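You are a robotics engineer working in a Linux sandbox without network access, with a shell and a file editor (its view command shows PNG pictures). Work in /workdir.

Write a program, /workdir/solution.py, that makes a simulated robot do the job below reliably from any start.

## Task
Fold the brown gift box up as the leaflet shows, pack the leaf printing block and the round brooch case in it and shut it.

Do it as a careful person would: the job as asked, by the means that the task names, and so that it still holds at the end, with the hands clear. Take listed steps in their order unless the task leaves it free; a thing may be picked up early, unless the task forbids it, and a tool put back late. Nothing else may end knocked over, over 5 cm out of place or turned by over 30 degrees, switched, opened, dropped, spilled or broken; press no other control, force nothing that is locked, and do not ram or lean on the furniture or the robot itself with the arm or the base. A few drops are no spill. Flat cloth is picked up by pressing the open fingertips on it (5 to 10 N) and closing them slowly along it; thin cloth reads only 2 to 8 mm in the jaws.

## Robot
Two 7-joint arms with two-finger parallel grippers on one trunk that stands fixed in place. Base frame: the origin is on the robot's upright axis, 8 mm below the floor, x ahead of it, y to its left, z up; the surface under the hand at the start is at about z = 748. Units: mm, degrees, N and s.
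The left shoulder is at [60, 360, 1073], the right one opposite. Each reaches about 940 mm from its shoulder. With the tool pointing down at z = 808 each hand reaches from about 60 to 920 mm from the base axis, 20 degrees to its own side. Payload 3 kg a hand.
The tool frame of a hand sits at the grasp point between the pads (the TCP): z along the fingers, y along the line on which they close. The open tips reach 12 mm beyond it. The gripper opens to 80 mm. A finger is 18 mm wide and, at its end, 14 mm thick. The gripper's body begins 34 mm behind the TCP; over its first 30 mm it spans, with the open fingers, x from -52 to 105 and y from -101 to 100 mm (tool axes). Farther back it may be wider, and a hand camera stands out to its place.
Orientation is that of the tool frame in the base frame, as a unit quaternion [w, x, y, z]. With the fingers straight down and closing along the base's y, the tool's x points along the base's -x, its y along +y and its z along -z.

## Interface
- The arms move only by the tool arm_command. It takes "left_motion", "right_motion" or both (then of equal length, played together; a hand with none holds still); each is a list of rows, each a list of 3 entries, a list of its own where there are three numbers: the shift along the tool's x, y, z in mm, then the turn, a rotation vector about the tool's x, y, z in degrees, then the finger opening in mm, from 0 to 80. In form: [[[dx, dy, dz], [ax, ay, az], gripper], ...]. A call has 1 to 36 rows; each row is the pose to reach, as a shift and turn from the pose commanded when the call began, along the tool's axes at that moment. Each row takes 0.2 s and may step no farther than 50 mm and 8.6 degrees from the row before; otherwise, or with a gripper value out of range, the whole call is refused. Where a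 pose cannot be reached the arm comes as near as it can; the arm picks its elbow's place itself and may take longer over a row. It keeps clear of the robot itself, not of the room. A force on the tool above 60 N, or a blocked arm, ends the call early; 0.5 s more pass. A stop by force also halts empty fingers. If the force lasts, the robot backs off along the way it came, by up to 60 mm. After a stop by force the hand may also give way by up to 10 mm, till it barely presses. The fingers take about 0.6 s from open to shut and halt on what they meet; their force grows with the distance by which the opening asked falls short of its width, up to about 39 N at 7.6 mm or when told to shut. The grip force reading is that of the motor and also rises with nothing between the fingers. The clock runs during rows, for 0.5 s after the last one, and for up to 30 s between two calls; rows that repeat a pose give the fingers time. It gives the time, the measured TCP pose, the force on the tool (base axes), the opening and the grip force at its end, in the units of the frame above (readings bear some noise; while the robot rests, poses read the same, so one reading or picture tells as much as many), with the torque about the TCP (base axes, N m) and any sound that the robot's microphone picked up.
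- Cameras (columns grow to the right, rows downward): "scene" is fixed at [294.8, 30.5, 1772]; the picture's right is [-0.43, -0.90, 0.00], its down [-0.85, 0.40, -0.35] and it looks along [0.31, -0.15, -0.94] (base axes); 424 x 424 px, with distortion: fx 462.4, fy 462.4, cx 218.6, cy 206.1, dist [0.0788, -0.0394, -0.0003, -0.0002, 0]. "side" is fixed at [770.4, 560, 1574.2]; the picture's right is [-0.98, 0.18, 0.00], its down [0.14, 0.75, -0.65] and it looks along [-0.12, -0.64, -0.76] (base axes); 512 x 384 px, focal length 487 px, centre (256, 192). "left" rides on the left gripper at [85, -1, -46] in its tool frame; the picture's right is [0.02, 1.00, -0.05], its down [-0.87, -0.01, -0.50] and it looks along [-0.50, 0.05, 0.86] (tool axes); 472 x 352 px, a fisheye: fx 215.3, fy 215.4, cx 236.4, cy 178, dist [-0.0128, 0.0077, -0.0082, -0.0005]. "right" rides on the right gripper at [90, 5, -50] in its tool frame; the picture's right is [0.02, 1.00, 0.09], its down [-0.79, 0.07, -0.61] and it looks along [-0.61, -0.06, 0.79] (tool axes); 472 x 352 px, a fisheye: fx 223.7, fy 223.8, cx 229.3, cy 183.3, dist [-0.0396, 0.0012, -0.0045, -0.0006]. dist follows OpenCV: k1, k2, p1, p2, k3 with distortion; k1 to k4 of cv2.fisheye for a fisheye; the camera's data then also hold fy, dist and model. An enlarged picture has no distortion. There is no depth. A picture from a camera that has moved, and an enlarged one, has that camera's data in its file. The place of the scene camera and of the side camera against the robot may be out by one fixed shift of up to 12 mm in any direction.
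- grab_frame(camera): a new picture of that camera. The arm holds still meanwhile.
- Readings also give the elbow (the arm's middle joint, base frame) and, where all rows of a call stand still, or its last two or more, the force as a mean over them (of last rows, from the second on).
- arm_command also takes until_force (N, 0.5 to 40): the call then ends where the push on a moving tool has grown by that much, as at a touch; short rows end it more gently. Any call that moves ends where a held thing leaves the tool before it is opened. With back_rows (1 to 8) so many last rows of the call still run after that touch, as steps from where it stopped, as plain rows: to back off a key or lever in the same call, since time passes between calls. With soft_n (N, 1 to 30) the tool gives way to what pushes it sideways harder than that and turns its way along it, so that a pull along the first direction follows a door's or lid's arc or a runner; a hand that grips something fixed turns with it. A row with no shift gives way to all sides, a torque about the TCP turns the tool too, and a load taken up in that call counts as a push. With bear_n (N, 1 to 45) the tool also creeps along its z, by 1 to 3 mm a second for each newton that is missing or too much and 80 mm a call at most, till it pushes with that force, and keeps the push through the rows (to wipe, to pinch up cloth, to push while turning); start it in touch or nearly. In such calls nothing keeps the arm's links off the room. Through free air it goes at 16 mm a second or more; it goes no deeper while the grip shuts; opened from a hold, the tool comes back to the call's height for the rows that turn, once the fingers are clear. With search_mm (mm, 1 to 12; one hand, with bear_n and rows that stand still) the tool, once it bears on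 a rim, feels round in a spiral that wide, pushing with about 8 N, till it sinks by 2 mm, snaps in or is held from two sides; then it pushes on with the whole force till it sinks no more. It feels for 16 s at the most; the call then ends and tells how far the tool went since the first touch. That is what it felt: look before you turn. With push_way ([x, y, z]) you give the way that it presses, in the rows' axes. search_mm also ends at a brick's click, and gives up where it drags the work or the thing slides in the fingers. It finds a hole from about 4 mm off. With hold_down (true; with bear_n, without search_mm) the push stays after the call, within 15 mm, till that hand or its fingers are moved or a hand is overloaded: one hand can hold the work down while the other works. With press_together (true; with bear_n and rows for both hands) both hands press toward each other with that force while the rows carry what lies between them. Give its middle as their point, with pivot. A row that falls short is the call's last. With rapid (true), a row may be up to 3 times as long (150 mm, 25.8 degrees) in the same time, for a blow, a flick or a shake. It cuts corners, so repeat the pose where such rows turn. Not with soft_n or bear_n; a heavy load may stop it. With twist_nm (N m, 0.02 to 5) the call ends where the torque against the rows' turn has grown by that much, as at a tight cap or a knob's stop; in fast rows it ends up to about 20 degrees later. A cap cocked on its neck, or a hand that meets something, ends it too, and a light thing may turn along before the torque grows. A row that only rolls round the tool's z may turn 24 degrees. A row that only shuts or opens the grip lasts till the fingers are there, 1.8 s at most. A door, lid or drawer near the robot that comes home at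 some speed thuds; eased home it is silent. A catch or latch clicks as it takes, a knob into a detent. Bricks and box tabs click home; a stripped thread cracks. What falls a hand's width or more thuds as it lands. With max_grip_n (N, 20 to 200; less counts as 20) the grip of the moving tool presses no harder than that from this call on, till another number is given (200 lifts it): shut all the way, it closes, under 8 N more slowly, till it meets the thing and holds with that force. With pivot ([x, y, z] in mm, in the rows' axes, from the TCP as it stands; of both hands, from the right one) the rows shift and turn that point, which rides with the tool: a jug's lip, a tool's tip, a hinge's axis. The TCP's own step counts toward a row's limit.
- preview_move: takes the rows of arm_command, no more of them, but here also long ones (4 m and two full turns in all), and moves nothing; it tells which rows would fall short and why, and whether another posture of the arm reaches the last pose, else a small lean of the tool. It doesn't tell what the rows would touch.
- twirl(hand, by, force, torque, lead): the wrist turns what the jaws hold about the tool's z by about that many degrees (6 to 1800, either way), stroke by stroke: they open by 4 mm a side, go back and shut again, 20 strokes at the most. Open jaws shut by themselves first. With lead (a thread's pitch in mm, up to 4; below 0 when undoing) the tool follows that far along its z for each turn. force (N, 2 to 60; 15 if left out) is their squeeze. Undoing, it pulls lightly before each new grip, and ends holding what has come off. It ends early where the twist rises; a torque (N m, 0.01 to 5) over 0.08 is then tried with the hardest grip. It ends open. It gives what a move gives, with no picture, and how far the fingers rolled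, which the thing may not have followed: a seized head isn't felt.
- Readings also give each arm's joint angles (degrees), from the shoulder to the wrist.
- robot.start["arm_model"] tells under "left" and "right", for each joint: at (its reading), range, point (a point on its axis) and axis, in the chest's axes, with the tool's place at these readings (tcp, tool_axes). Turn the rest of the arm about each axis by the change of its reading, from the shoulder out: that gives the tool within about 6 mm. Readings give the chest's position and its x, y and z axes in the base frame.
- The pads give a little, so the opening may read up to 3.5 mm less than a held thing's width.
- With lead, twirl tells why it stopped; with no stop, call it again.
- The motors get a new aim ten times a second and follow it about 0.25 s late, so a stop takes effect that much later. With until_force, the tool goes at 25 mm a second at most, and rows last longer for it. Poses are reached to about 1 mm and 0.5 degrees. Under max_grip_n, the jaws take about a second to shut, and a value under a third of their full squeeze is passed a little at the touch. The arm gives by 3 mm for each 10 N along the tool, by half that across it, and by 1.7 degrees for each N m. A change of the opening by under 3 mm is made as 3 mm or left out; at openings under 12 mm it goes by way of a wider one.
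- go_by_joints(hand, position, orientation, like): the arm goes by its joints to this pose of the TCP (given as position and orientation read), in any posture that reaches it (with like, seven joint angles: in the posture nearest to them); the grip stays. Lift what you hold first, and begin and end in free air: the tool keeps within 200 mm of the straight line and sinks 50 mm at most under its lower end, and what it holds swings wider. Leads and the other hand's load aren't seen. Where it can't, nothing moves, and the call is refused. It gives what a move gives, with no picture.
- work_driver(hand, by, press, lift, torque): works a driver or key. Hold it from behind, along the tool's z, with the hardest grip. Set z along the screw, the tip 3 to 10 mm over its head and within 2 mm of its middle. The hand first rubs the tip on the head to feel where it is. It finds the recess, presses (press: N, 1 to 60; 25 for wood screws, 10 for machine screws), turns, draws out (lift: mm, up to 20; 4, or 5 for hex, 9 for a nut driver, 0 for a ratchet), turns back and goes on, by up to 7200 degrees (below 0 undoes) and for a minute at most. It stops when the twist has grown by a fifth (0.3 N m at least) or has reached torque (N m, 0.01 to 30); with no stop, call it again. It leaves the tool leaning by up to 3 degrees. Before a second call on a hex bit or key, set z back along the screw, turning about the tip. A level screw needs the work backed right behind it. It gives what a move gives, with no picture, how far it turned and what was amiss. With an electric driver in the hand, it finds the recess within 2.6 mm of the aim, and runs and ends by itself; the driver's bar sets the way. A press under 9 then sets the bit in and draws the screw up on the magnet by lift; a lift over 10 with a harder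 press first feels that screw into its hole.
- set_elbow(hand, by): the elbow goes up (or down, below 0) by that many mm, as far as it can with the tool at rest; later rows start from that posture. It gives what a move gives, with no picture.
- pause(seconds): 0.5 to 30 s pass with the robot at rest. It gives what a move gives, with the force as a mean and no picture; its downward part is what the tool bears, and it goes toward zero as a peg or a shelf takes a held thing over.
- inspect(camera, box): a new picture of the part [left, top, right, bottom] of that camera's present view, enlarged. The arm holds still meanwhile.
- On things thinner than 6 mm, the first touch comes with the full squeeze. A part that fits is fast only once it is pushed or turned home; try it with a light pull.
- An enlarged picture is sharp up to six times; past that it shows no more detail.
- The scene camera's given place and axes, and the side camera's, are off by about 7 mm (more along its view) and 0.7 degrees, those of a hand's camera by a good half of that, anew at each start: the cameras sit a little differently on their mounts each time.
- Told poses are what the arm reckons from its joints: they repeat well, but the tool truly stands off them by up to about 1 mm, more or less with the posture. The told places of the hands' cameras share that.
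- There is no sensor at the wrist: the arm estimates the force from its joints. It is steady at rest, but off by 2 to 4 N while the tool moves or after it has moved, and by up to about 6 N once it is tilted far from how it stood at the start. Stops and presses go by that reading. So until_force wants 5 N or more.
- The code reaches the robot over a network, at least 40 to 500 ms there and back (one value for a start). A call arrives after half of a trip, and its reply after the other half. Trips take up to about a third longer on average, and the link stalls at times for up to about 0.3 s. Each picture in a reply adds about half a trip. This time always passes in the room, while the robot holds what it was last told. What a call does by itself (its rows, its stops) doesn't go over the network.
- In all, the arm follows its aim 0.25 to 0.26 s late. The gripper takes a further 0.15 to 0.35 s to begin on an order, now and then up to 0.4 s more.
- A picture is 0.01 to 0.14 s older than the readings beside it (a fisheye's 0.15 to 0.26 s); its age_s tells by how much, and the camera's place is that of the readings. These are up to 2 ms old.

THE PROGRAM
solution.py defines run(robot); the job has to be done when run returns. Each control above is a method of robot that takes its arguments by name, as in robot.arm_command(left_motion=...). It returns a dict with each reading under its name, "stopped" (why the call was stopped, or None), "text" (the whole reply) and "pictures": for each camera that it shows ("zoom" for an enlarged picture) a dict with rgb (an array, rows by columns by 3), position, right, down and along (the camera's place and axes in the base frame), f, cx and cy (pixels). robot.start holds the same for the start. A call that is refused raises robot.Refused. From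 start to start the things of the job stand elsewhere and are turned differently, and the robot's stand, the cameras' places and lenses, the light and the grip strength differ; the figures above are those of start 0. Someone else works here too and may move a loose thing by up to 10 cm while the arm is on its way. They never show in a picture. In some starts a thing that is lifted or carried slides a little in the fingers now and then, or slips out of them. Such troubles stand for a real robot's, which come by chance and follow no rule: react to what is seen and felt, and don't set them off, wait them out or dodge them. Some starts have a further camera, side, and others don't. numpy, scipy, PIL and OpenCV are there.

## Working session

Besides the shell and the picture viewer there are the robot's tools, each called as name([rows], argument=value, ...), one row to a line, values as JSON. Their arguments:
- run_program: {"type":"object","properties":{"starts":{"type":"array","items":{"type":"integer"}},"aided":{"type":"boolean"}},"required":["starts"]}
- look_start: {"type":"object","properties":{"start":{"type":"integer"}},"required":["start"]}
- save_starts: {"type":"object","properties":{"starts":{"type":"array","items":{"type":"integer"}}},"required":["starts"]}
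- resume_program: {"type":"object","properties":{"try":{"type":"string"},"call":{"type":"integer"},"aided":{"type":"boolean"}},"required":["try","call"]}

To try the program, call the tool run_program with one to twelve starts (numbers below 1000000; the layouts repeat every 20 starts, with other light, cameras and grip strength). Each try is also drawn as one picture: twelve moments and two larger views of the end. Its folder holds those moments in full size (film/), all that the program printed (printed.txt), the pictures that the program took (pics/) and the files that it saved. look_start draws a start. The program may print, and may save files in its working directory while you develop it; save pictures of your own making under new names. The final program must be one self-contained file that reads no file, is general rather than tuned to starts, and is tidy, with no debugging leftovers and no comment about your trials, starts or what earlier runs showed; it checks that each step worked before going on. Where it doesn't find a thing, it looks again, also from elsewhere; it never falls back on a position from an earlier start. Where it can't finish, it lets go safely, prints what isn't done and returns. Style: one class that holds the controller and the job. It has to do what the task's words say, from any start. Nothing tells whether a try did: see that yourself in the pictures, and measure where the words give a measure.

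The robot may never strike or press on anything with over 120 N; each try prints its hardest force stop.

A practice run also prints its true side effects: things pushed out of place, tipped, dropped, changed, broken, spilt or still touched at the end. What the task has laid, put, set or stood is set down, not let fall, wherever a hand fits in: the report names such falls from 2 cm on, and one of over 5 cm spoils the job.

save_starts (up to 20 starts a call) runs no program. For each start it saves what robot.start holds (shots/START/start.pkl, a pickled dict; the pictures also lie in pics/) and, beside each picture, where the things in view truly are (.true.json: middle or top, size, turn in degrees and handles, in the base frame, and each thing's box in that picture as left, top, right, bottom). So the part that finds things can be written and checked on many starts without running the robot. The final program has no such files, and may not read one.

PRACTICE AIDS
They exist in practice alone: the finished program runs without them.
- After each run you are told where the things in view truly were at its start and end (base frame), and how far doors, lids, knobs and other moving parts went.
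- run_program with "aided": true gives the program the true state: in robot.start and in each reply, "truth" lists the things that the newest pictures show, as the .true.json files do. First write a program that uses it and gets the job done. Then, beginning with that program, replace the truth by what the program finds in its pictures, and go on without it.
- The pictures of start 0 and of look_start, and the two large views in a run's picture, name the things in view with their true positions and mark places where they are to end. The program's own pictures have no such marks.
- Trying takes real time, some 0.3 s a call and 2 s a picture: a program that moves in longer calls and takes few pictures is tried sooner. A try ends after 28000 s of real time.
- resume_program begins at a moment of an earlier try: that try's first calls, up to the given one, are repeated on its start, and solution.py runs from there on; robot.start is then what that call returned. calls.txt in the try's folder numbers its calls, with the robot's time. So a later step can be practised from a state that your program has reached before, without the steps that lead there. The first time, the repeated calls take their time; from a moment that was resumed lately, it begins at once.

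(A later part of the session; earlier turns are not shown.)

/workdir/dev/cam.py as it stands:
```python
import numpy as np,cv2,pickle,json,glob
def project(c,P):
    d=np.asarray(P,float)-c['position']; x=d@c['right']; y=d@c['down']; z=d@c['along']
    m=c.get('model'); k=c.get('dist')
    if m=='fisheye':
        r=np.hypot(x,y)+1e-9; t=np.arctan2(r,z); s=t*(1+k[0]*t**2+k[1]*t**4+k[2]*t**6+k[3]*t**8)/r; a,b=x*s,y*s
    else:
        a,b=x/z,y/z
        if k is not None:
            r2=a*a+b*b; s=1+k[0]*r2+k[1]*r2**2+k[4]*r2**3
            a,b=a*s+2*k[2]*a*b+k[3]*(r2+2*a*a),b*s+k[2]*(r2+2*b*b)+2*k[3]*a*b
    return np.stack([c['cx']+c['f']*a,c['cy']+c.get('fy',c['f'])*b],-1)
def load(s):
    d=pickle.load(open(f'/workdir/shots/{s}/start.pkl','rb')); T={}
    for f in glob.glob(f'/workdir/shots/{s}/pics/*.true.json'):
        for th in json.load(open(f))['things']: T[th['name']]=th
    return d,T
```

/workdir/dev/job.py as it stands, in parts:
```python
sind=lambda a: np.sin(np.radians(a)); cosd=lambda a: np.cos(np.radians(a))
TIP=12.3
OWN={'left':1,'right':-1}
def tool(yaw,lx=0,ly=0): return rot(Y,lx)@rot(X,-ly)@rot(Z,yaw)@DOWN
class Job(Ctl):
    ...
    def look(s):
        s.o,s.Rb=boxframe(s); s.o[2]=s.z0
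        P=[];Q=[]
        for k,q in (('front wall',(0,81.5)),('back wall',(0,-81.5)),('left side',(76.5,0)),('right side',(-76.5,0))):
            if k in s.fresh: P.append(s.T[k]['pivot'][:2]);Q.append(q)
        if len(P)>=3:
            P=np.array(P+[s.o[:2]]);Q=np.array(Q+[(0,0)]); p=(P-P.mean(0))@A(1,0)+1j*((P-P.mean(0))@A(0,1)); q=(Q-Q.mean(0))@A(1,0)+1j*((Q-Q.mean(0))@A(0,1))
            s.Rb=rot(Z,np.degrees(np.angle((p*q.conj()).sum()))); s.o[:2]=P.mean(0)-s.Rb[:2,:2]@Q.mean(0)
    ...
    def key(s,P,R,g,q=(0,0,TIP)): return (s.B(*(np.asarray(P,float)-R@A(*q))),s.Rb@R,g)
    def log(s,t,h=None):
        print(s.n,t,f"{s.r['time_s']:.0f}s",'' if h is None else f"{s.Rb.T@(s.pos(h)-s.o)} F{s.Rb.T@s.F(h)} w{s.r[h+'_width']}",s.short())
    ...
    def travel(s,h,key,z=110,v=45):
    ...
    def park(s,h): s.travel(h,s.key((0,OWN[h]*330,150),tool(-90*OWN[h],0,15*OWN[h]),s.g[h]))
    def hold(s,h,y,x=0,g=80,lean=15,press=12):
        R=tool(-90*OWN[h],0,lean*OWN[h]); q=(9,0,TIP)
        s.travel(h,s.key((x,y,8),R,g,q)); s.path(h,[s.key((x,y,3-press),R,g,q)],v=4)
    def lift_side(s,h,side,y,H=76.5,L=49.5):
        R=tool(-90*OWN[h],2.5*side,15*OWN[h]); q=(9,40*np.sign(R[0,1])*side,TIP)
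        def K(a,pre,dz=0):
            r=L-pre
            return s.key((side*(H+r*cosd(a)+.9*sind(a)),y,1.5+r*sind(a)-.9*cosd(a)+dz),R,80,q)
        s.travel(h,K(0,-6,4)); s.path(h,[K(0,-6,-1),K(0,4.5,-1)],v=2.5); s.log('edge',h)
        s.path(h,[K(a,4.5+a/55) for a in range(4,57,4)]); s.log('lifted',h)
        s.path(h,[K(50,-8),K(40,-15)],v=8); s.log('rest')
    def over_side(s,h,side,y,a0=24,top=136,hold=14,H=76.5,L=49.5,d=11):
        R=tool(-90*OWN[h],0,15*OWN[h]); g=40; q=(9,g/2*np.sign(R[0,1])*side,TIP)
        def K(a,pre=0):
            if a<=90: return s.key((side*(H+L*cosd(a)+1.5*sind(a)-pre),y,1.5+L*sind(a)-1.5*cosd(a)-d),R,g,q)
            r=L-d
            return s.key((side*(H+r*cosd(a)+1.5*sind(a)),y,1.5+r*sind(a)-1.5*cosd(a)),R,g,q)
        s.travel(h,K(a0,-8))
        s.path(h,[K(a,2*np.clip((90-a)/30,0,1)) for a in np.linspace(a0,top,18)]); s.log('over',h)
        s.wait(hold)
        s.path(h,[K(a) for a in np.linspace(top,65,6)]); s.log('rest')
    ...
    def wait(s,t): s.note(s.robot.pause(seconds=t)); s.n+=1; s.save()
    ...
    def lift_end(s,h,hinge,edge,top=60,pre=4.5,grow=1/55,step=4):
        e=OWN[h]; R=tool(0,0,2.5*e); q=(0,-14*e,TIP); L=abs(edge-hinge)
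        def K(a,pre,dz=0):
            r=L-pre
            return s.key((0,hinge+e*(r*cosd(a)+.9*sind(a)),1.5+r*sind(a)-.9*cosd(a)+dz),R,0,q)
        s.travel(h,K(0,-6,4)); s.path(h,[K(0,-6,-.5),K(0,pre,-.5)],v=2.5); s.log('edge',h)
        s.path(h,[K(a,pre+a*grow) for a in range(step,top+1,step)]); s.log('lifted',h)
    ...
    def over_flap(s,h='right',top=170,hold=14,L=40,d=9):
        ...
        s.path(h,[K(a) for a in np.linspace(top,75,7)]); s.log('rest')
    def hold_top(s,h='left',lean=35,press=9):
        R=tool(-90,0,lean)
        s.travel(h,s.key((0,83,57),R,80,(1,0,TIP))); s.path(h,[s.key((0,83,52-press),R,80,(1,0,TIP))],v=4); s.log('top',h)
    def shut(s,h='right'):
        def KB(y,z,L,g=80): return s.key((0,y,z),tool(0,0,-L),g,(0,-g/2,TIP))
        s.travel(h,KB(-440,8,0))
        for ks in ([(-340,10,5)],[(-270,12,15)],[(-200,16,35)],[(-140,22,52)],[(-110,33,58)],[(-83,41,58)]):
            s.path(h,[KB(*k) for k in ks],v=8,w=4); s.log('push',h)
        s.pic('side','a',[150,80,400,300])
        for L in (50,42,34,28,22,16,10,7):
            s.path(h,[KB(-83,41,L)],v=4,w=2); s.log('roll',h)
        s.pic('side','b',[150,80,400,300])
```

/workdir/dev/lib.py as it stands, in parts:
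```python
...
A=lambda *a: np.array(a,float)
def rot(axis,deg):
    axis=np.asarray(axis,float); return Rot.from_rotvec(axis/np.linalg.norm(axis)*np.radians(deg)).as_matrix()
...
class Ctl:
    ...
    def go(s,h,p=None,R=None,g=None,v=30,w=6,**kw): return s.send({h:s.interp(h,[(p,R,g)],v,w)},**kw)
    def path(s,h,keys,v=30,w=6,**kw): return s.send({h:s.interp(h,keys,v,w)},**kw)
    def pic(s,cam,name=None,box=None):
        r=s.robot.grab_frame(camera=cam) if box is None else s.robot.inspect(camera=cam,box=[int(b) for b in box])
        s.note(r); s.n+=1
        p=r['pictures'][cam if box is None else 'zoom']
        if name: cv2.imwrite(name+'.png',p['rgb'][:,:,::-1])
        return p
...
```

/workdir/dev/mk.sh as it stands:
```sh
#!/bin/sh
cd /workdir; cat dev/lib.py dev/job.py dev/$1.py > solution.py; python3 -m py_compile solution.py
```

```bash
cd /workdir
python3 - <<'E'
s=open('/workdir/dev/job.py').read()
s=s[:s.index("    def shut(")]+'''    def back(s,h='right'):
        D=lambda a:A(0,-cosd(a),sind(a)); N=lambda a:D(a-90); H=A(0,-283.7,1.5)
        s.hold('left',-145,g=70,lean=10); s.look()
        def K(a,pre,dz=0): return s.key(H+(40-pre)*D(a)+.9*N(a)+A(0,0,dz),tool(0,0,-2.5-a*.4),30,(0,-15,TIP))
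        s.travel(h,K(0,-6,4)); s.path(h,[K(0,-6,-.5),K(0,4,-.5)],v=2.5); s.log('edge',h)
        s.path(h,[K(a,4-2*max(0,a-40)/24) for a in range(4,65,4)]); s.log('lifted',h)
        s.path(h,[s.key(H+22*D(62)+1.5*N(62),tool(0,0,-28),g,(0,-g/2,TIP)) for g in (30,22,14,8,3)]+[(None,None,0)]*3,v=4); s.log('pinch',h)
        def P(b):
            f=62+b*28/90
            return s.key(A(0,-81.5,1.5)+(202.2+b/60)*D(b)+22*D(f),tool(0,0,f-90),0)
        s.hold_top()
        s.path(h,[P(b) for b in np.linspace(3,90,25)]); s.log('up',h)
        s.pic('side','a',[150,80,400,300])
        s.path(h,[P(b) for b in np.linspace(87,-.5,25)]); s.log('down',h)
        s.path('left',[s.key(A(0,-81.5,0)+rot(X,a)@A(0,166,52),tool(-90,0,35),80,(1,0,TIP)) for a in range(0,34,2)]); s.log('let')
        s.hold('left',-145,g=70,lean=10,z=170); s.log('held','left')
        s.path(h,[(None,None,70)]*3)
    def shut(s,h='right'):
        D=lambda a:A(0,-cosd(a),sind(a)); N=lambda a:D(a-90)
        def lid(bw,dr,d): return A(0,-81.5,1.5)+49*D(bw)+d*D(dr)+1.5*N(dr)
        R=tool(0,-45)
        def K(P,x=-57,q=(-9,14,TIP)): return s.key(P+A(x,0,0),R,0,q)
        s.travel(h,K(A(0,-270,56),-110)); s.path(h,[K(A(0,-270,56))],v=10); s.log('under',h)
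        for P in (A(0,-180,56),lid(48,50,28),lid(70,75,28),lid(90,100,28)):
            s.path(h,[K(P)],v=5); s.log('push',h)
        s.pic('side','b',[150,80,400,300])
        for dr in (115,130,145,160,170,180):
            s.path(h,[K(lid(90,dr,28),-66,(9,14,TIP))],v=2); s.log('fold',h)
        s.pic('side','c',[150,80,400,300])
'''
s=s.replace("lean=15,press=12):","lean=15,press=12,z=110):").replace("s.travel(h,s.key((x,y,8),R,g,q));","s.travel(h,s.key((x,y,8),R,g,q),z);")
s=s.replace("H=76.5,L=49.5):\n        R=tool(-90*OWN[h],2.5*side,15*OWN[h])","H=76.5,L=49.5,lean=15):\n        R=tool(-90*OWN[h],2.5*side,lean*OWN[h])")
s=s.replace("L=49.5,d=11):\n        R=tool(-90*OWN[h],0,15*OWN[h])","L=49.5,d=11,lean=15):\n        R=tool(-90*OWN[h],0,lean*OWN[h])")
open('/workdir/dev/job.py','w').write(s)
E
cat > dev/e10.py <<'E'
def run(robot):
    j=Job(robot,resume=(21,74))
    j.park('right'); j.look()
    j.back()
    j.pic('side','b',[150,80,400,300])
    for side in (1,-1):
        j.lift_side('right',side,-255,72,40,lean=19)
        j.over_side('right',side,-255,top=154,H=72,L=40,d=9,lean=19)
    j.over_flap()
    j.park('right'); j.log('end')
    j.pic('side','c',[150,100,450,350])
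E
dev/mk.sh e10
```

```text
(no output)
```

resume_program(try="021_start4", call=74, aided=true)

```text
start 4: the program crashed; ended at 234 s after 2 calls; force stops 0; side effects: none; picture: runs/025_start4/film.png
truly, at the start (base frame, mm): brown gift box middle [436.0, -230.0, 736.0], turned -172.0 degrees; leaf printing block middle [464.0, 168.0, 755.0], turned -127.0 degrees; brown gift box inside top [436.0, -232.0, 737.0], turned -172.0 degrees; round brooch case middle [418.0, 233.0, 755.0], turned 130.0 degrees; brown gift box left side middle [536.0, -216.0, 736.0], turned to -0.0 degrees (shut 90.0, open 0.0); brown gift box left back ear middle [551.0, -320.0, 736.0], turned to 0.0 degrees (shut 90.0, open 0.0); gift box leaflet middle [773.0, -202.0, 867.0], turned -98.0 degrees; brown gift box back wall middle [451.0, -335.0, 736.0], turned to -0.0 degrees (shut 90.0, open 0.0); brown gift box left front ear middle [520.0, -109.0, 736.0], turned to -0.0 degrees (shut 90.0, open 0.0); goods board middle [431.0, 209.0, 741.0], turned -151.0 degrees; brown gift box front wall middle [420.0, -125.0, 736.0], turned to -0.0 degrees (shut 90.0, open 0.0); brown gift box left lid wing middle [556.0, -425.0, 736.0], turned to 0.0 degrees (shut 90.0, open 0.0); brown gift box wall top middle [416.0, -98.0, 736.0], turned to -0.0 degrees (shut 90.0, open 0.0); brown gift box right side middle [336.0, -245.0, 736.0], turned to -0.0 degrees (shut 90.0, open 0.0); brown gift box lid middle [466.0, -435.0, 736.0], turned to 0.0 degrees (shut 90.0, open 0.0); brown gift box right back ear middle [351.0, -350.0, 736.0], turned to 0.0 degrees (shut 90.0, open 0.0)
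truly, at the end (base frame, mm): brown gift box middle [435.0, -231.0, 736.0], turned -171.0 degrees; leaf printing block middle [464.0, 168.0, 755.0], turned -127.0 degrees; brown gift box inside top [435.0, -232.0, 738.0], turned -171.0 degrees; round brooch case middle [418.0, 233.0, 755.0], turned 130.0 degrees; brown gift box back wall middle [451.0, -336.0, 736.0], turned to 0.0 degrees (shut 90.0, open 0.0); brown gift box right back ear middle [398.0, -318.0, 761.0], turned to 85.9 degrees (shut 90.0, open 0.0); brown gift box left back ear middle [496.0, -302.0, 761.0], turned to 87.3 degrees (shut 90.0, open 0.0); brown gift box lid middle [467.0, -436.0, 736.0], turned to -0.0 degrees (shut 90.0, open 0.0); brown gift box right lid wing middle [378.0, -453.0, 736.0], turned to 0.2 degrees (shut 90.0, open 0.0); brown gift box left lid wing middle [557.0, -424.0, 736.0], turned to 0.1 degrees (shut 90.0, open 0.0); brown gift box lid flap middle [482.0, -531.0, 736.0], turned to 0.0 degrees (shut 90.0, open 0.0); brown gift box right side middle [359.0, -243.0, 761.0], turned to 89.6 degrees (shut 90.0, open 0.0); brown gift box left side middle [510.0, -219.0, 761.0], turned to 89.6 degrees (shut 90.0, open 0.0); brown gift box wall top middle [422.0, -153.0, 785.0], turned to 90.6 degrees (shut 90.0, open 0.0); brown gift box inner wall middle [423.0, -157.0, 761.0], turned to 88.6 degrees (shut 90.0, open 0.0); brown gift box front wall middle [422.0, -150.0, 761.0], turned to 89.4 degrees (shut 90.0, open 0.0)
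truly, parts that move: brown gift box left side turns from 90 (shut) to 0 (open) degrees: -0 at the start, -0 to 89.6 on the way, 89.6 at the end; brown gift box left back ear turns from 90 (shut) to 0 (open) degrees: 0 at the start, 0 to 87.3 on the way, 87.3 at the end; brown gift box back wall turns from 90 (shut) to 0 (open) degrees: -0 at the start, -0 to -0 on the way, 0 at the end; brown gift box left front ear turns from 90 (shut) to 0 (open) degrees: -0 at the start, -0 to -0 on the way, -0 at the end; brown gift box front wall turns from 90 (shut) to 0 (open) degrees: -0 at the start, -0 to 89.4 on the way, 89.4 at the end; brown gift box left lid wing turns from 90 (shut) to 0 (open) degrees: 0 at the start, 0 to 0.1 on the way, 0.1 at the end; brown gift box wall top turns from 90 (shut) to 0 (open) degrees: -0 at the start, -0 to 90.6 on the way, 90.6 at the end; brown gift box right side turns from 90 (shut) to 0 (open) degrees: -0 at the start, -0 to 89.6 on the way, 89.6 at the end
Traceback (most recent call last):
  File "solution.py", line 249, in run
    j.back()
    ~~~~~~^^
  File "solution.py", line 219, in back
    s.hold('left',-145,g=70,lean=10); s.look()
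    ~~~~~~^^^^^^^^^^^^^^^^^^^^^^^^^^
  File "solution.py", line 141, in hold
    s.travel(h,s.key((x,y,8),R,g,q),z); s.path(h,[s.key((x,y,3-press),R,g,q)],v=4)
    ~~~~~~~~^^^^^^^^^^^^^^^^^^^^^^^^^^
  File "solution.py", line 137, in travel
    s.send({h:rows})
    ~~~~~~^^^^^^^^^^
  File "solution.py", line 177, in send
    r=super().send(*a,**k); s.save(); return r
  File "solution.py", line 50, in send
    if not kw: raise SystemError(f"{s.n} {h} {r['stopped']} {s.pos(h)-s.p[h]} {ang(q2R(r[h+'_orientation']),s.R[h]):.1f} {s.extra()}")
               ^^^^^^^^^^^^^^^^^^^^^^^^^^^^^^^^^^^^^^^^^^^^^^^^^^^^^^^^^^^^^^^^^^^^^^^^^^^^^^^^^^^^^^^^^^^^^^^^^^^^^^^^^^^^^^^^^^^^^^^
SystemError: 76 left None [-1.9  2.4 78.5] 0.1 left hand out of reach, approached as far as the arm can: row 15 (row 15: the arm is stretched; short by 30.0 mm and 0.0 degrees)
```

```bash
cd /workdir && python3 - <<'E'
import sys; sys.path.insert(0,'dev')
from cam import *
np.set_printoptions(precision=2,suppress=True,linewidth=200)
for s in range(20):
    d,T=load(s); b=T['brown gift box']; g=T.get('goods board'); l=T.get('gift box leaflet')
    yb=(b['yaw']+360)%360-180; c,sn=np.cos(np.radians(yb)),np.sin(np.radians(yb))
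    def loc(t): v=np.array(t['centre'][:2])-b['centre'][:2]; return int(c*v[0]+sn*v[1]),int(-sn*v[0]+c*v[1])
    print(s,'box',b['centre'][:2],yb,'board',g['centre'][:2],g['yaw'],loc(g),'leaf',l['centre'][:2],l['yaw']+90,loc(l))
m=d['arm_model']; print(m.keys()); print(m['left'])
E
```

```text
Traceback (most recent call last):
  File "<stdin>", line 8, in <module>
TypeError: 'NoneType' object is not subscriptable
```

```bash
cd /workdir && python3 - <<'E'
import sys; sys.path.insert(0,'dev')
from cam import *
np.set_printoptions(precision=2,suppress=True,linewidth=200)
for s in range(20):
    d,T=load(s); b=T['brown gift box']; g=T.get('goods board'); l=T.get('gift box leaflet')
    yb=(b['yaw']+360)%360-180; c,sn=np.cos(np.radians(yb)),np.sin(np.radians(yb))
    def loc(t):
        if not t: return None
        v=np.array(t['centre'][:2])-b['centre'][:2]; return [int(x) for x in t['centre'][:2]],int(t['yaw']),(int(c*v[0]+sn*v[1]),int(-sn*v[0]+c*v[1]))
    print(s,'box',b['centre'][:2],yb,'board',loc(g),'leaf',loc(l))
m=d['arm_model']; print(m.keys()); print(m['left'])
E
```

```text
0 box [540.0, -99.0] -15.0 board ([618, 183], -122, (2, 292)) leaf None
1 box [411.0, -136.0] 13.0 board ([495, 176], -155, (152, 285)) leaf ([806, -202], -67, (370, -153))
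2 box [464.0, -36.0] 12.0 board ([455, 244], -98, (49, 275)) leaf ([762, -48], -79, (288, -73))
3 box [390.0, -199.0] 4.0 board ([582, 100], -154, (212, 284)) leaf None
4 box [436.0, -230.0] 8.0 board ([431, 209], -151, (56, 435)) leaf ([773, -202], -98, (337, -19))
5 box [494.0, -148.0] -56.0 board ([599, 183], -148, (-215, 272)) leaf ([814, -162], -90, (190, 257))
6 box [711.0, -271.0] -40.0 board ([694, 171], -145, (-297, 327)) leaf None
7 box [420.0, -101.0] 36.0 board ([528, 159], 139, (240, 146)) leaf ([850, -107], -78, (344, -257))
8 box [405.0, -181.0] 11.0 board ([383, 273], -178, (65, 449)) leaf ([709, -18], -93, (329, 101))
9 box [523.0, -12.0] 14.0 board ([533, 282], -101, (80, 282)) leaf None
10 box [642.0, -195.0] 5.0 board ([635, 168], 84, (24, 362)) leaf None
11 box [377.0, -214.0] 4.0 board ([388, 121], -88, (34, 333)) leaf ([820, -159], -110, (445, 23))
12 box [622.0, -227.0] -48.0 board ([615, 186], -71, (-311, 271)) leaf None
13 box [371.0, -324.0] 1.0 board ([370, 67], 163, (5, 390)) leaf ([713, -255], -110, (343, 63))
14 box [566.0, -186.0] -16.0 board ([599, 144], -6, (-59, 326)) leaf None
15 box [494.0, 13.0] 46.0 board ([572, 255], 30, (228, 111)) leaf None
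16 box [397.0, -202.0] -18.0 board None leaf ([710, -253], -89, (313, 48))
17 box [448.0, -99.0] 35.0 board ([435, 192], 21, (156, 245)) leaf None
18 box [593.0, -156.0] 2.0 board ([736, 200], 79, (155, 350)) leaf None
19 box [553.0, -100.0] -18.0 board ([519, 246], 114, (-139, 318)) leaf None
dict_keys(['left', 'right'])
{'at': [1.62, 3.27, -0.93, 127.94, 0.06, 48.8, 0.66], 'range': [[-164.0, 164.0], [-99.0, 99.0], [-164.0, 164.0], [6.0, 174.0], [-164.0, 164.0], [-33.0, 179.0], [-209.0, 119.0]], 'point': [[60.0, 360.0, 0.0], [60.0, 360.0, 0.0], [78.0, 359.5, 315.5], [160.4, 358.5, 310.8], [503.6, 354.5, 119.9], [503.6, 354.5, 119.9], [591.5, 353.6, 12.8]], 'axis': [[0.0, 0.0, -1.0], [0.0283, 0.9996, 0.0], [-0.057, 0.0016, -0.9984], [0.012, 0.9999, 0.0009], [-0.7523, 0.0085, 0.6588], [0.0114, 0.9999, 0.0002], [0.0002, -0.0002, 1.0]], 'slides': [False, False, False, False, False, False, False], 'tcp': [591.5, 353.6, -87.2], 'tool_axes': [[-1.0, -0.0002, 0.0002], [-0.0002, 1.0, 0.0002], [-0.0002, 0.0002, -1.0]]}
```

View /workdir/v/all_a.png

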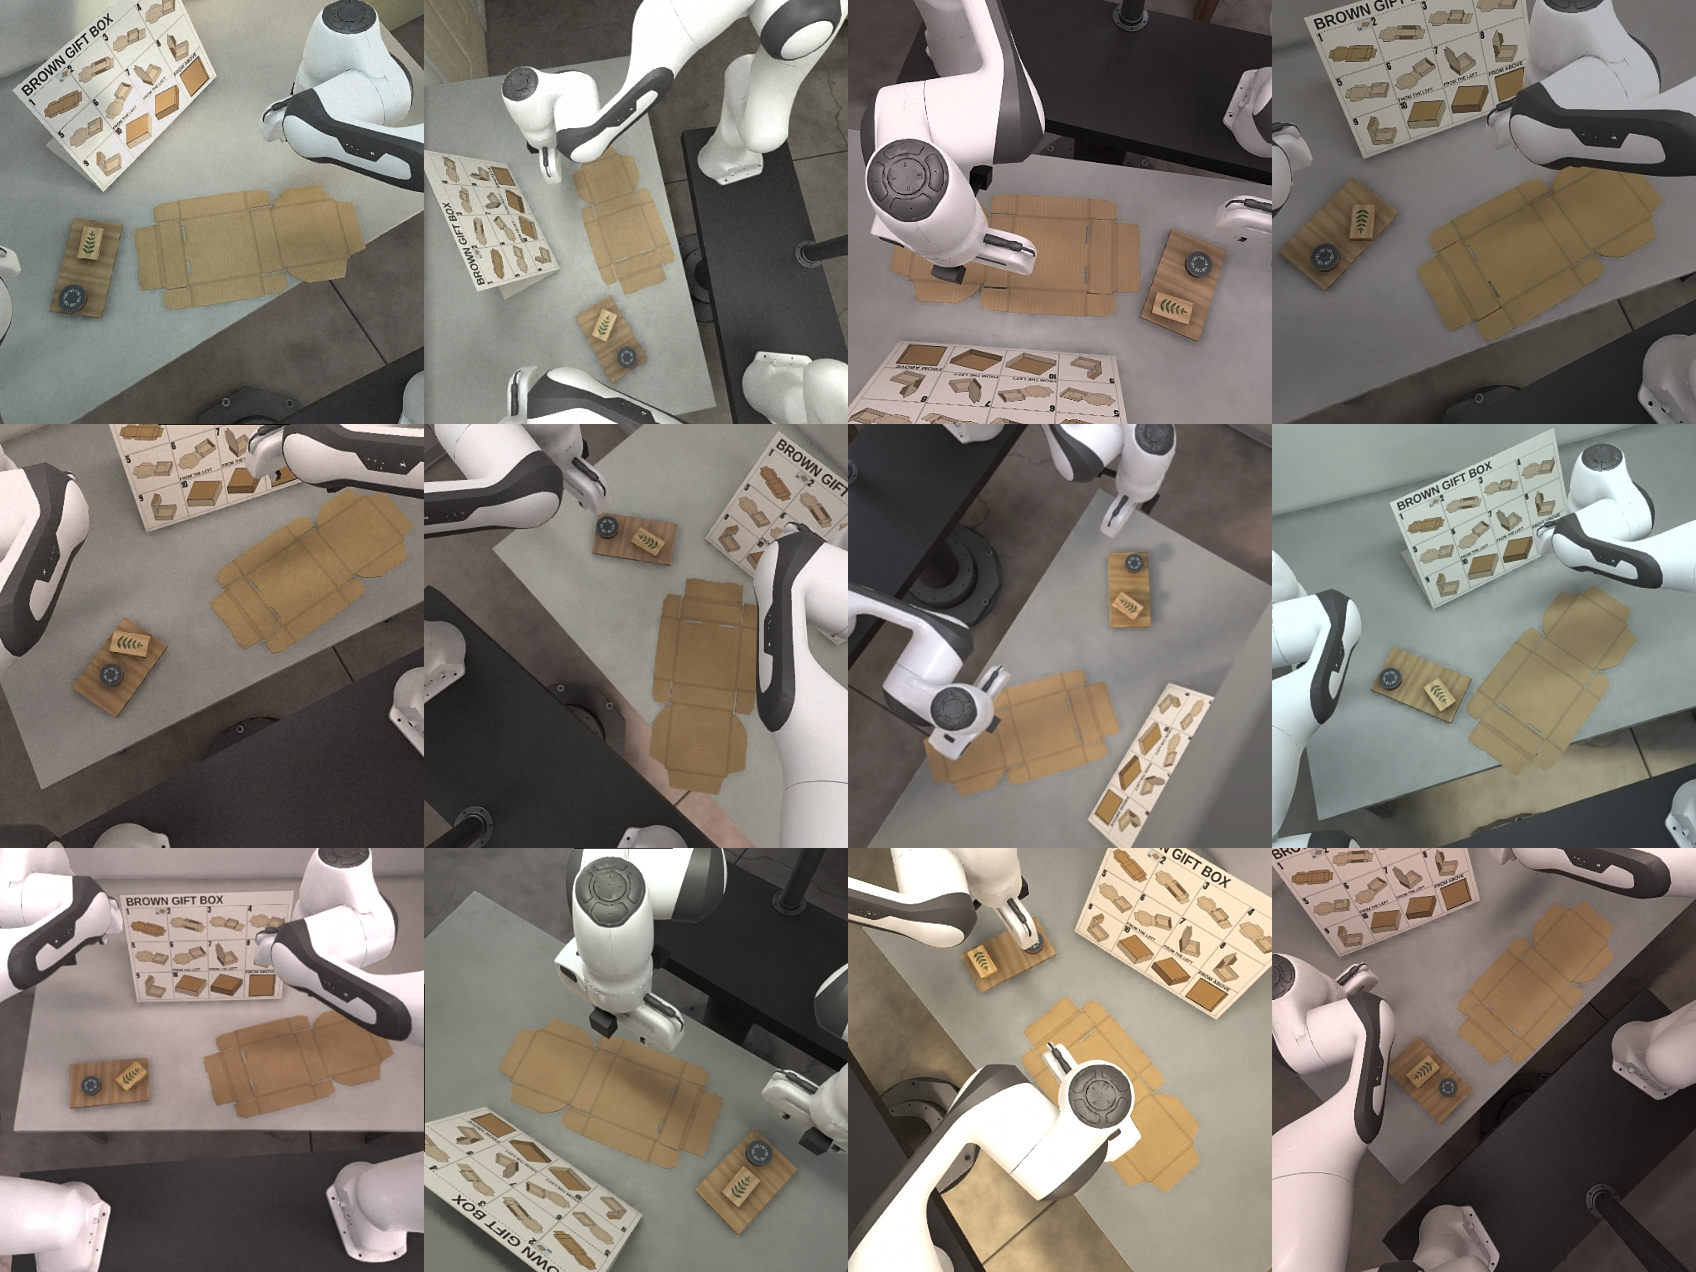

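```bash
cd /workdir
python3 - <<'E'
s=open('/workdir/dev/job.py').read()
s=s[:s.index("    def shut(")]+'''    def carry(s,x,y,yaw,h='left'):
        s.path(h,[s.key((0,78,25),tool(0),30)]+[(None,None,6)]*4)
        s.o[:2]=x,y; s.Rb=rot(Z,yaw)
        s.path(h,[s.key((0,78,26),tool(0),6)],v=15,w=4); s.path(h,[(None,None,40)]*3); s.log('carried',h)
    def shut(s,h='right'):
        D=lambda a:A(0,-cosd(a),sind(a)); N=lambda a:D(a-90)
        def K(bw,dr,d,L): return s.key(A(0,-81.5,1.5)+49*D(bw)+d*D(dr)+1.5*N(dr),tool(90,0,-L),60,(-9,0,TIP))
        s.travel(h,K(9,9,215,30))
        for ks in ([(12,12,140,30),(25,25,135,45)],[(40,45,130,58),(52,72,125,58)],[(54,74,45,56)],[(72,95,47,48)],[(90,115,50,40)]):
            s.path(h,[K(*k) for k in ks],v=6,w=4); s.log('push',h)
        s.pic('side','b',[100,30,400,280])
        for dr,d in ((130,50),(145,52),(160,55),(170,60),(180,70)):
            s.path(h,[K(90,dr,d,40*(180-dr)/65)],v=3,w=3); s.log('fold',h)
        s.pic('side','c',[100,30,400,280])
'''
s=s.replace("def hold_top(s,h='left',lean=35,press=9):","def hold_top(s,h='left',lean=25,press=11):").replace("tool(-90,0,35)","tool(-90,0,25)").replace("[150,80,400,300]","[100,30,400,280]")
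open('/workdir/dev/job.py','w').write(s)
E
cat > dev/e10.py <<'E'
def run(robot):
    j=Job(robot,resume=(21,74))
    j.park('right'); j.look()
    j.carry(440,-50,3); j.look()
    j.back()
    j.pic('side','b',[100,30,400,280])
    for side in (1,-1):
        j.lift_side('right',side,-255,72,40,lean=19)
        j.over_side('right',side,-255,top=154,H=72,L=40,d=9,lean=19)
    j.over_flap()
    j.park('right'); j.log('end')
    j.pic('side','c',[100,30,400,280])
E
dev/mk.sh e10
```

```text
(no output)
```

resume_program(try="021_start4", call=74, aided=true)

```text
start 4: the program ran to its end; ended at 379 s after 42 calls; force stops 0; side effects: gift box lid is still touched; picture: runs/026_start4/film.png
truly, at the start (base frame, mm): brown gift box middle [436.0, -230.0, 736.0], turned -172.0 degrees; leaf printing block middle [464.0, 168.0, 755.0], turned -127.0 degrees; brown gift box inside top [436.0, -232.0, 737.0], turned -172.0 degrees; round brooch case middle [418.0, 233.0, 755.0], turned 130.0 degrees; brown gift box left side middle [536.0, -216.0, 736.0], turned to -0.0 degrees (shut 90.0, open 0.0); brown gift box left back ear middle [551.0, -320.0, 736.0], turned to 0.0 degrees (shut 90.0, open 0.0); gift box leaflet middle [773.0, -202.0, 867.0], turned -98.0 degrees; brown gift box back wall middle [451.0, -335.0, 736.0], turned to -0.0 degrees (shut 90.0, open 0.0); brown gift box left front ear middle [520.0, -109.0, 736.0], turned to -0.0 degrees (shut 90.0, open 0.0); goods board middle [431.0, 209.0, 741.0], turned -151.0 degrees; brown gift box front wall middle [420.0, -125.0, 736.0], turned to -0.0 degrees (shut 90.0, open 0.0); brown gift box left lid wing middle [556.0, -425.0, 736.0], turned to 0.0 degrees (shut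 90.0, open 0.0); brown gift box wall top middle [416.0, -98.0, 736.0], turned to -0.0 degrees (shut 90.0, open 0.0); brown gift box right side middle [336.0, -245.0, 736.0], turned to -0.0 degrees (shut 90.0, open 0.0); brown gift box lid middle [466.0, -435.0, 736.0], turned to 0.0 degrees (shut 90.0, open 0.0); brown gift box right back ear middle [351.0, -350.0, 736.0], turned to 0.0 degrees (shut 90.0, open 0.0)
truly, at the end (base frame, mm): brown gift box middle [442.0, -52.0, 736.0], turned -177.0 degrees; leaf printing block middle [464.0, 168.0, 755.0], turned -127.0 degrees; brown gift box inside top [442.0, -54.0, 738.0], turned -177.0 degrees; round brooch case middle [418.0, 233.0, 755.0], turned 130.0 degrees; brown gift box back wall middle [447.0, -158.0, 736.0], turned to -0.0 degrees (shut 90.0, open 0.0); brown gift box lid middle [453.0, -259.0, 736.0], turned to 0.1 degrees (shut 90.0, open 0.0); brown gift box right back ear middle [397.0, -135.0, 761.0], turned to 85.8 degrees (shut 90.0, open 0.0); brown gift box left back ear middle [495.0, -128.0, 761.0], turned to 87.3 degrees (shut 90.0, open 0.0); brown gift box right lid wing middle [381.0, -266.0, 755.0], turned to 87.8 degrees (shut 90.0, open 0.0); brown gift box left lid wing middle [526.0, -258.0, 755.0], turned to 86.9 degrees (shut 90.0, open 0.0); brown gift box lid flap middle [458.0, -355.0, 736.0], turned to 0.0 degrees (shut 90.0, open 0.0); brown gift box right side middle [365.0, -56.0, 761.0], turned to 89.5 degrees (shut 90.0, open 0.0); brown gift box left side middle [518.0, -48.0, 761.0], turned to 89.5 degrees (shut 90.0, open 0.0); brown gift box inner wall middle [437.0, 23.0, 761.0], turned to 90.4 degrees (shut 90.0, open 0.0); brown gift box wall top middle [437.0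, 27.0, 785.0], turned to 88.7 degrees (shut 90.0, open 0.0); brown gift box front wall middle [437.0, 30.0, 761.0], turned to 89.4 degrees (shut 90.0, open 0.0)
truly, parts that move: brown gift box left side turns from 90 (shut) to 0 (open) degrees: -0 at the start, -0 to 89.6 on the way, 89.5 at the end; brown gift box left back ear turns from 90 (shut) to 0 (open) degrees: 0 at the start, 0 to 87.3 on the way, 87.3 at the end; brown gift box back wall turns from 90 (shut) to 0 (open) degrees: -0 at the start, -0.4 to -0 on the way, -0 at the end; brown gift box left front ear turns from 90 (shut) to 0 (open) degrees: -0 at the start, -0 to -0 on the way, -0 at the end; brown gift box front wall turns from 90 (shut) to 0 (open) degrees: -0 at the start, -0 to 89.7 on the way, 89.4 at the end; brown gift box left lid wing turns from 90 (shut) to 0 (open) degrees: 0 at the start, 0 to 145.5 on the way, 86.9 at the end; brown gift box wall top turns from 90 (shut) to 0 (open) degrees: -0 at the start, -0 to 90.6 on the way, 88.7 at the end; brown gift box right side turns from 90 (shut) to 0 (open) degrees: -0 at the start, -0 to 89.6 on the way, 89.5 at the end
78 carried 238s [ 0.1 78.3 37.8] F[ 0.2 -0.9 -0.7] w39.5 Ls=90 Rs=90 Rfe=90 Lbe=87 Rbe=86 fw=89 wt=89 iw=90 [441,-50,736,-177,t0]
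82 edge 251s [  -0.2 -309.7   14.8] F[ -1.5 -12.1   8.1] w30.8 
83 lifted 255s [   0.1 -292.8   53.2] F[-0.  -0.2 -0.6] w30.4 
84 pinch 259s [  -0.2 -299.2   31.4] F[ 0.2  0.4 -0.1] w0.0 
86 top 263s [-0.1 86.8 62.2] F[-6.  -0.2 26.2] w79.4 
87 up 269s [ -0.3 -81.3 238.9] F[-0.6 -0.3  0.2] w0.0 
89 down 275s [  -0.8 -299.9   29.5] F[-1.6  0.8 -0.7] w0.0 [441,-51,736,-177,t0]
90 let 279s  [441,-50,736,-177,t0]
92 held 284s [  -0.1 -150.6   16.4] F[-5.   9.4 23.8] w69.5 
96 edge 292s [  72.8 -250.7   17. ] F[11.   0.9 -0.9] w80.2 [441,-51,736,-177,t0]
97 lifted 296s [  56.7 -251.6   48.8] F[8.8 1.  4.6] w80.2 Lw=52 [442,-51,736,-178,t0]
98 rest 297s  Lw=23 [442,-51,736,-177,t0]
100 over 303s [  26.5 -250.3   34.4] F[ 1.7  1.1 10.2] w40.3 Lw=144
102 rest 320s  Lw=87 [442,-51,736,-178,t0]
104 edge 325s [ -73.7 -249.8   16.5] F[-12.5   0.5   9.9] w80.2 [442,-51,736,-177,t0]
105 lifted 328s [ -58.7 -251.4   46.1] F[-14.4  -5.3   9.2] w80.2 Rw=47 [441,-52,736,-177,t0]
106 rest 330s  Rw=20
108 over 336s [ -25.8 -250.2   33.5] F[-6.2  1.9 10.2] w40.7 Rw=146
110 rest 352s  Rw=88
112 over 360s [  -0.3 -265.8   17.5] F[-0.2 -1.1  1.3] w30.0 
114 rest 376s  [442,-52,736,-177,t0]
115 end 378s
```

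```bash
cd /workdir && python3 - <<'E'
s=open('/workdir/dev/job.py').read()
a=s.index("        def K(a,pre,dz=0): return s.key(H+(40-pre)"); b=s.index("        s.path(h,[s.key(H+22*D(62)")
s=s[:a]+'''        s.lift_end(h,-283.7,-323.7,top=60,pre=3.5)
        def K(a,pre): return s.key(H+40*D(a)+1.5*N(a)+A(0,pre,0)-10*D(90-a*.45),tool(0,0,-a*.45),36,(0,-18,TIP))
        s.path(h,[(s.p[h]+s.Rb@A(0,-10,12),),s.key((0,-335,40),tool(0,0,-10),36,(0,-18,TIP)),K(25,-8)],v=8); s.log('rest',h)
        s.path(h,[K(a,2) for a in range(25,63,4)]); s.log('lifted',h)
'''+s[b:]
s=s.replace("for g in (30,22,14,8,3)]","for g in (36,28,20,12,3)]").replace("R=tool(0,0,2.5*e); q=(0,-14*e,TIP)","R=tool(0,0,0); q=(0,-14*e,TIP)").replace("K(0,-6,-.5),K(0,pre,-.5)","K(0,-6,-1.5),K(0,pre,-1.5)")
open('/workdir/dev/job.py','w').write(s)
E
cat > dev/e10.py <<'E'
def run(robot):
    j=Job(robot,resume=(26,78))
    j.back()
    j.pic('side','b',[100,30,400,280])
    for side in (1,-1):
        j.lift_side('right',side,-255,72,40,lean=19)
        j.over_side('right',side,-255,top=154,H=72,L=40,d=9,lean=19)
    j.over_flap()
    j.park('right'); j.log('end')
    j.pic('side','c',[100,30,400,280])
E
dev/mk.sh e10
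```

```text
(no output)
```

resume_program(try="026_start4", call=78, aided=true)

```text
start 4: the program ran to its end; ended at 383 s after 40 calls; force stops 0; side effects: gift box lid is still touched; picture: runs/027_start4/film.png
truly, at the start (base frame, mm): brown gift box middle [436.0, -230.0, 736.0], turned -172.0 degrees; leaf printing block middle [464.0, 168.0, 755.0], turned -127.0 degrees; brown gift box inside top [436.0, -232.0, 737.0], turned -172.0 degrees; round brooch case middle [418.0, 233.0, 755.0], turned 130.0 degrees; brown gift box left side middle [536.0, -216.0, 736.0], turned to -0.0 degrees (shut 90.0, open 0.0); brown gift box left back ear middle [551.0, -320.0, 736.0], turned to 0.0 degrees (shut 90.0, open 0.0); gift box leaflet middle [773.0, -202.0, 867.0], turned -98.0 degrees; brown gift box back wall middle [451.0, -335.0, 736.0], turned to -0.0 degrees (shut 90.0, open 0.0); brown gift box left front ear middle [520.0, -109.0, 736.0], turned to -0.0 degrees (shut 90.0, open 0.0); goods board middle [431.0, 209.0, 741.0], turned -151.0 degrees; brown gift box front wall middle [420.0, -125.0, 736.0], turned to -0.0 degrees (shut 90.0, open 0.0); brown gift box left lid wing middle [556.0, -425.0, 736.0], turned to 0.0 degrees (shut 90.0, open 0.0); brown gift box wall top middle [416.0, -98.0, 736.0], turned to -0.0 degrees (shut 90.0, open 0.0); brown gift box right side middle [336.0, -245.0, 736.0], turned to -0.0 degrees (shut 90.0, open 0.0); brown gift box lid middle [466.0, -435.0, 736.0], turned to 0.0 degrees (shut 90.0, open 0.0); brown gift box right back ear middle [351.0, -350.0, 736.0], turned to 0.0 degrees (shut 90.0, open 0.0)
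truly, at the end (base frame, mm): brown gift box middle [443.0, -52.0, 739.0], turned -177.0 degrees; leaf printing block middle [464.0, 168.0, 755.0], turned -127.0 degrees; brown gift box inside top [443.0, -54.0, 740.0], turned -177.0 degrees; round brooch case middle [418.0, 233.0, 755.0], turned 130.0 degrees; brown gift box back wall middle [448.0, -158.0, 736.0], turned to 1.8 degrees (shut 90.0, open 0.0); brown gift box lid middle [454.0, -259.0, 736.0], turned to 0.0 degrees (shut 90.0, open 0.0); brown gift box right back ear middle [398.0, -135.0, 761.0], turned to 87.4 degrees (shut 90.0, open 0.0); brown gift box left back ear middle [496.0, -129.0, 761.0], turned to 87.5 degrees (shut 90.0, open 0.0); brown gift box right lid wing middle [381.0, -266.0, 755.0], turned to 86.9 degrees (shut 90.0, open 0.0); brown gift box left lid wing middle [526.0, -258.0, 755.0], turned to 88.8 degrees (shut 90.0, open 0.0); brown gift box lid flap middle [457.0, -330.0, 755.0], turned to 103.5 degrees (shut 90.0, open 0.0); brown gift box right side middle [366.0, -57.0, 763.0], turned to 89.2 degrees (shut 90.0, open 0.0); brown gift box left side middle [519.0, -49.0, 763.0], turned to 89.5 degrees (shut 90.0, open 0.0); brown gift box inner wall middle [439.0, 22.0, 766.0], turned to 90.4 degrees (shut 90.0, open 0.0); brown gift box wall top middle [439.0, 25.0, 790.0], turned to 88.7 degrees (shut 90.0, open 0.0); brown gift box front wall middle [438.0, 29.0, 766.0], turned to 89.4 degrees (shut 90.0, open 0.0)
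truly, parts that move: brown gift box left side turns from 90 (shut) to 0 (open) degrees: -0 at the start, -0 to 89.6 on the way, 89.5 at the end; brown gift box left back ear turns from 90 (shut) to 0 (open) degrees: 0 at the start, 0 to 89 on the way, 87.5 at the end; brown gift box back wall turns from 90 (shut) to 0 (open) degrees: -0 at the start, -0.4 to 82 on the way, 1.8 at the end; brown gift box left front ear turns from 90 (shut) to 0 (open) degrees: -0 at the start, -0 to -0 on the way, -0 at the end; brown gift box front wall turns from 90 (shut) to 0 (open) degrees: -0 at the start, -0 to 90.5 on the way, 89.4 at the end; brown gift box left lid wing turns from 90 (shut) to 0 (open) degrees: 0 at the start, 0 to 148.7 on the way, 88.8 at the end; brown gift box wall top turns from 90 (shut) to 0 (open) degrees: -0 at the start, -0 to 90.6 on the way, 88.7 at the end; brown gift box right side turns from 90 (shut) to 0 (open) degrees: -0 at the start, -0 to 89.6 on the way, 89.2 at the end
82 edge 250s [  -0.7 -337.4   12.7] F[-1.3 -9.6  5.9] w0.0 Ls=90 Rs=90 Rfe=90 Lbe=87 Rbe=86 fw=89 wt=89 iw=90 [441,-50,736,-177,t0]
83 lifted 254s [  -0.9 -319.9   46. ] F[ -3.5 -11.    9.8] w0.0 fl=56
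84 rest 256s [  -0.2 -311.3   22.5] F[ 0.3 -0.4 -0.5] w36.1 fl=24
85 lifted 259s [  -0.5 -287.8   45.5] F[ 0.  -2.8 -1.9] w36.5 fl=62
86 pinch 263s [  -0.3 -299.7   31.6] F[ 0.5 -2.1 -0.1] w2.7 
88 top 267s [-0.4 87.  62.1] F[-6.8  1.8 26.3] w79.4 fl=61
89 up 273s [  0.3 -81.6 239.4] F[-1.3 -0.5  0.5] w2.7 Lbe=89 Rbe=89 fw=90 bw=82 lid=10 fl=-2 [441,-50,737,-177,t1]
91 down 279s [   0.  -300.4   31.4] F[-0.4 -0.8  4.4] w3.0 Lbe=88 Rbe=87 lid=-1 fl=62 [442,-51,736,-177,t0]
92 let 283s  fw=89 bw=2 [442,-51,737,-177,t1]
94 held 288s [  -0.5 -150.9   16.4] F[-5.   7.9 23. ] w69.5 lid=0 [442,-50,738,-177,t2]
98 edge 296s [  72.7 -251.3   16.9] F[13.1  0.7 -0.1] w80.2 fl=29 [443,-51,738,-177,t2]
99 lifted 300s [  56.8 -251.8   48.7] F[ 9.  -3.1  4.9] w80.2 Lw=52 [443,-51,738,-178,t2]
100 rest 301s  Lw=23
102 over 307s [  25.4 -249.7   33.4] F[0.3 3.1 7.3] w39.9 Lw=148
104 rest 324s  Lw=89
106 edge 328s [ -73.6 -250.3   16.4] F[-14.6  -0.7   7.2] w80.2 
107 lifted 332s [ -59.  -251.8   45.5] F[-15.9  -3.6   8.8] w80.2 Rw=46 [443,-52,739,-177,t2]
108 rest 333s  Rw=19
110 over 340s [ -25.9 -250.4   34. ] F[-7.8 -0.1 13.7] w40.7 Rw=144
112 rest 356s  Rw=87
114 over 364s [  -0.3 -265.6   19.1] F[-3.6 -1.9  7.2] w29.6 fl=172
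116 rest 381s  fl=104
117 end 382s
```

```bash
cd /workdir && python3 - <<'E'
s=open('/workdir/dev/job.py').read()
s=s.replace('''        s.travel(h,K(9,9,215,30))
        for ks in ([(12,12,140,30),(25,25,135,45)],[(40,45,130,58)''','''        def E(dr,r,t,L): return s.key(A(0,-81.5,1.5)+r*D(dr),tool(90,0,-L),60,(-9,0,TIP-t))
        s.travel(h,E(2,222,0,18)); s.log('rest')
        for k in ((2,202,0,18),(10,200,10,29),(20,200,17,42),(32,200,25,56)):
            s.path(h,[E(*k)],v=4,w=3); s.log('raise',h)
        for ks in ([(40,45,130,58)''')
open('/workdir/dev/job.py','w').write(s)
E
cat > dev/e9.py <<'E'
def run(robot):
    j=Job(robot,resume=(27,117))
    j.hold_top(); j.look()
    j.shut()
    j.go('right',j.p['right']+A(0,-10,60),v=10); j.log('free')
    j.park('left')
    j.park('right'); j.wait(5); j.log('end')
    j.pic('side','d',[100,30,400,280])
E
dev/mk.sh e9
```

```text
(no output)
```

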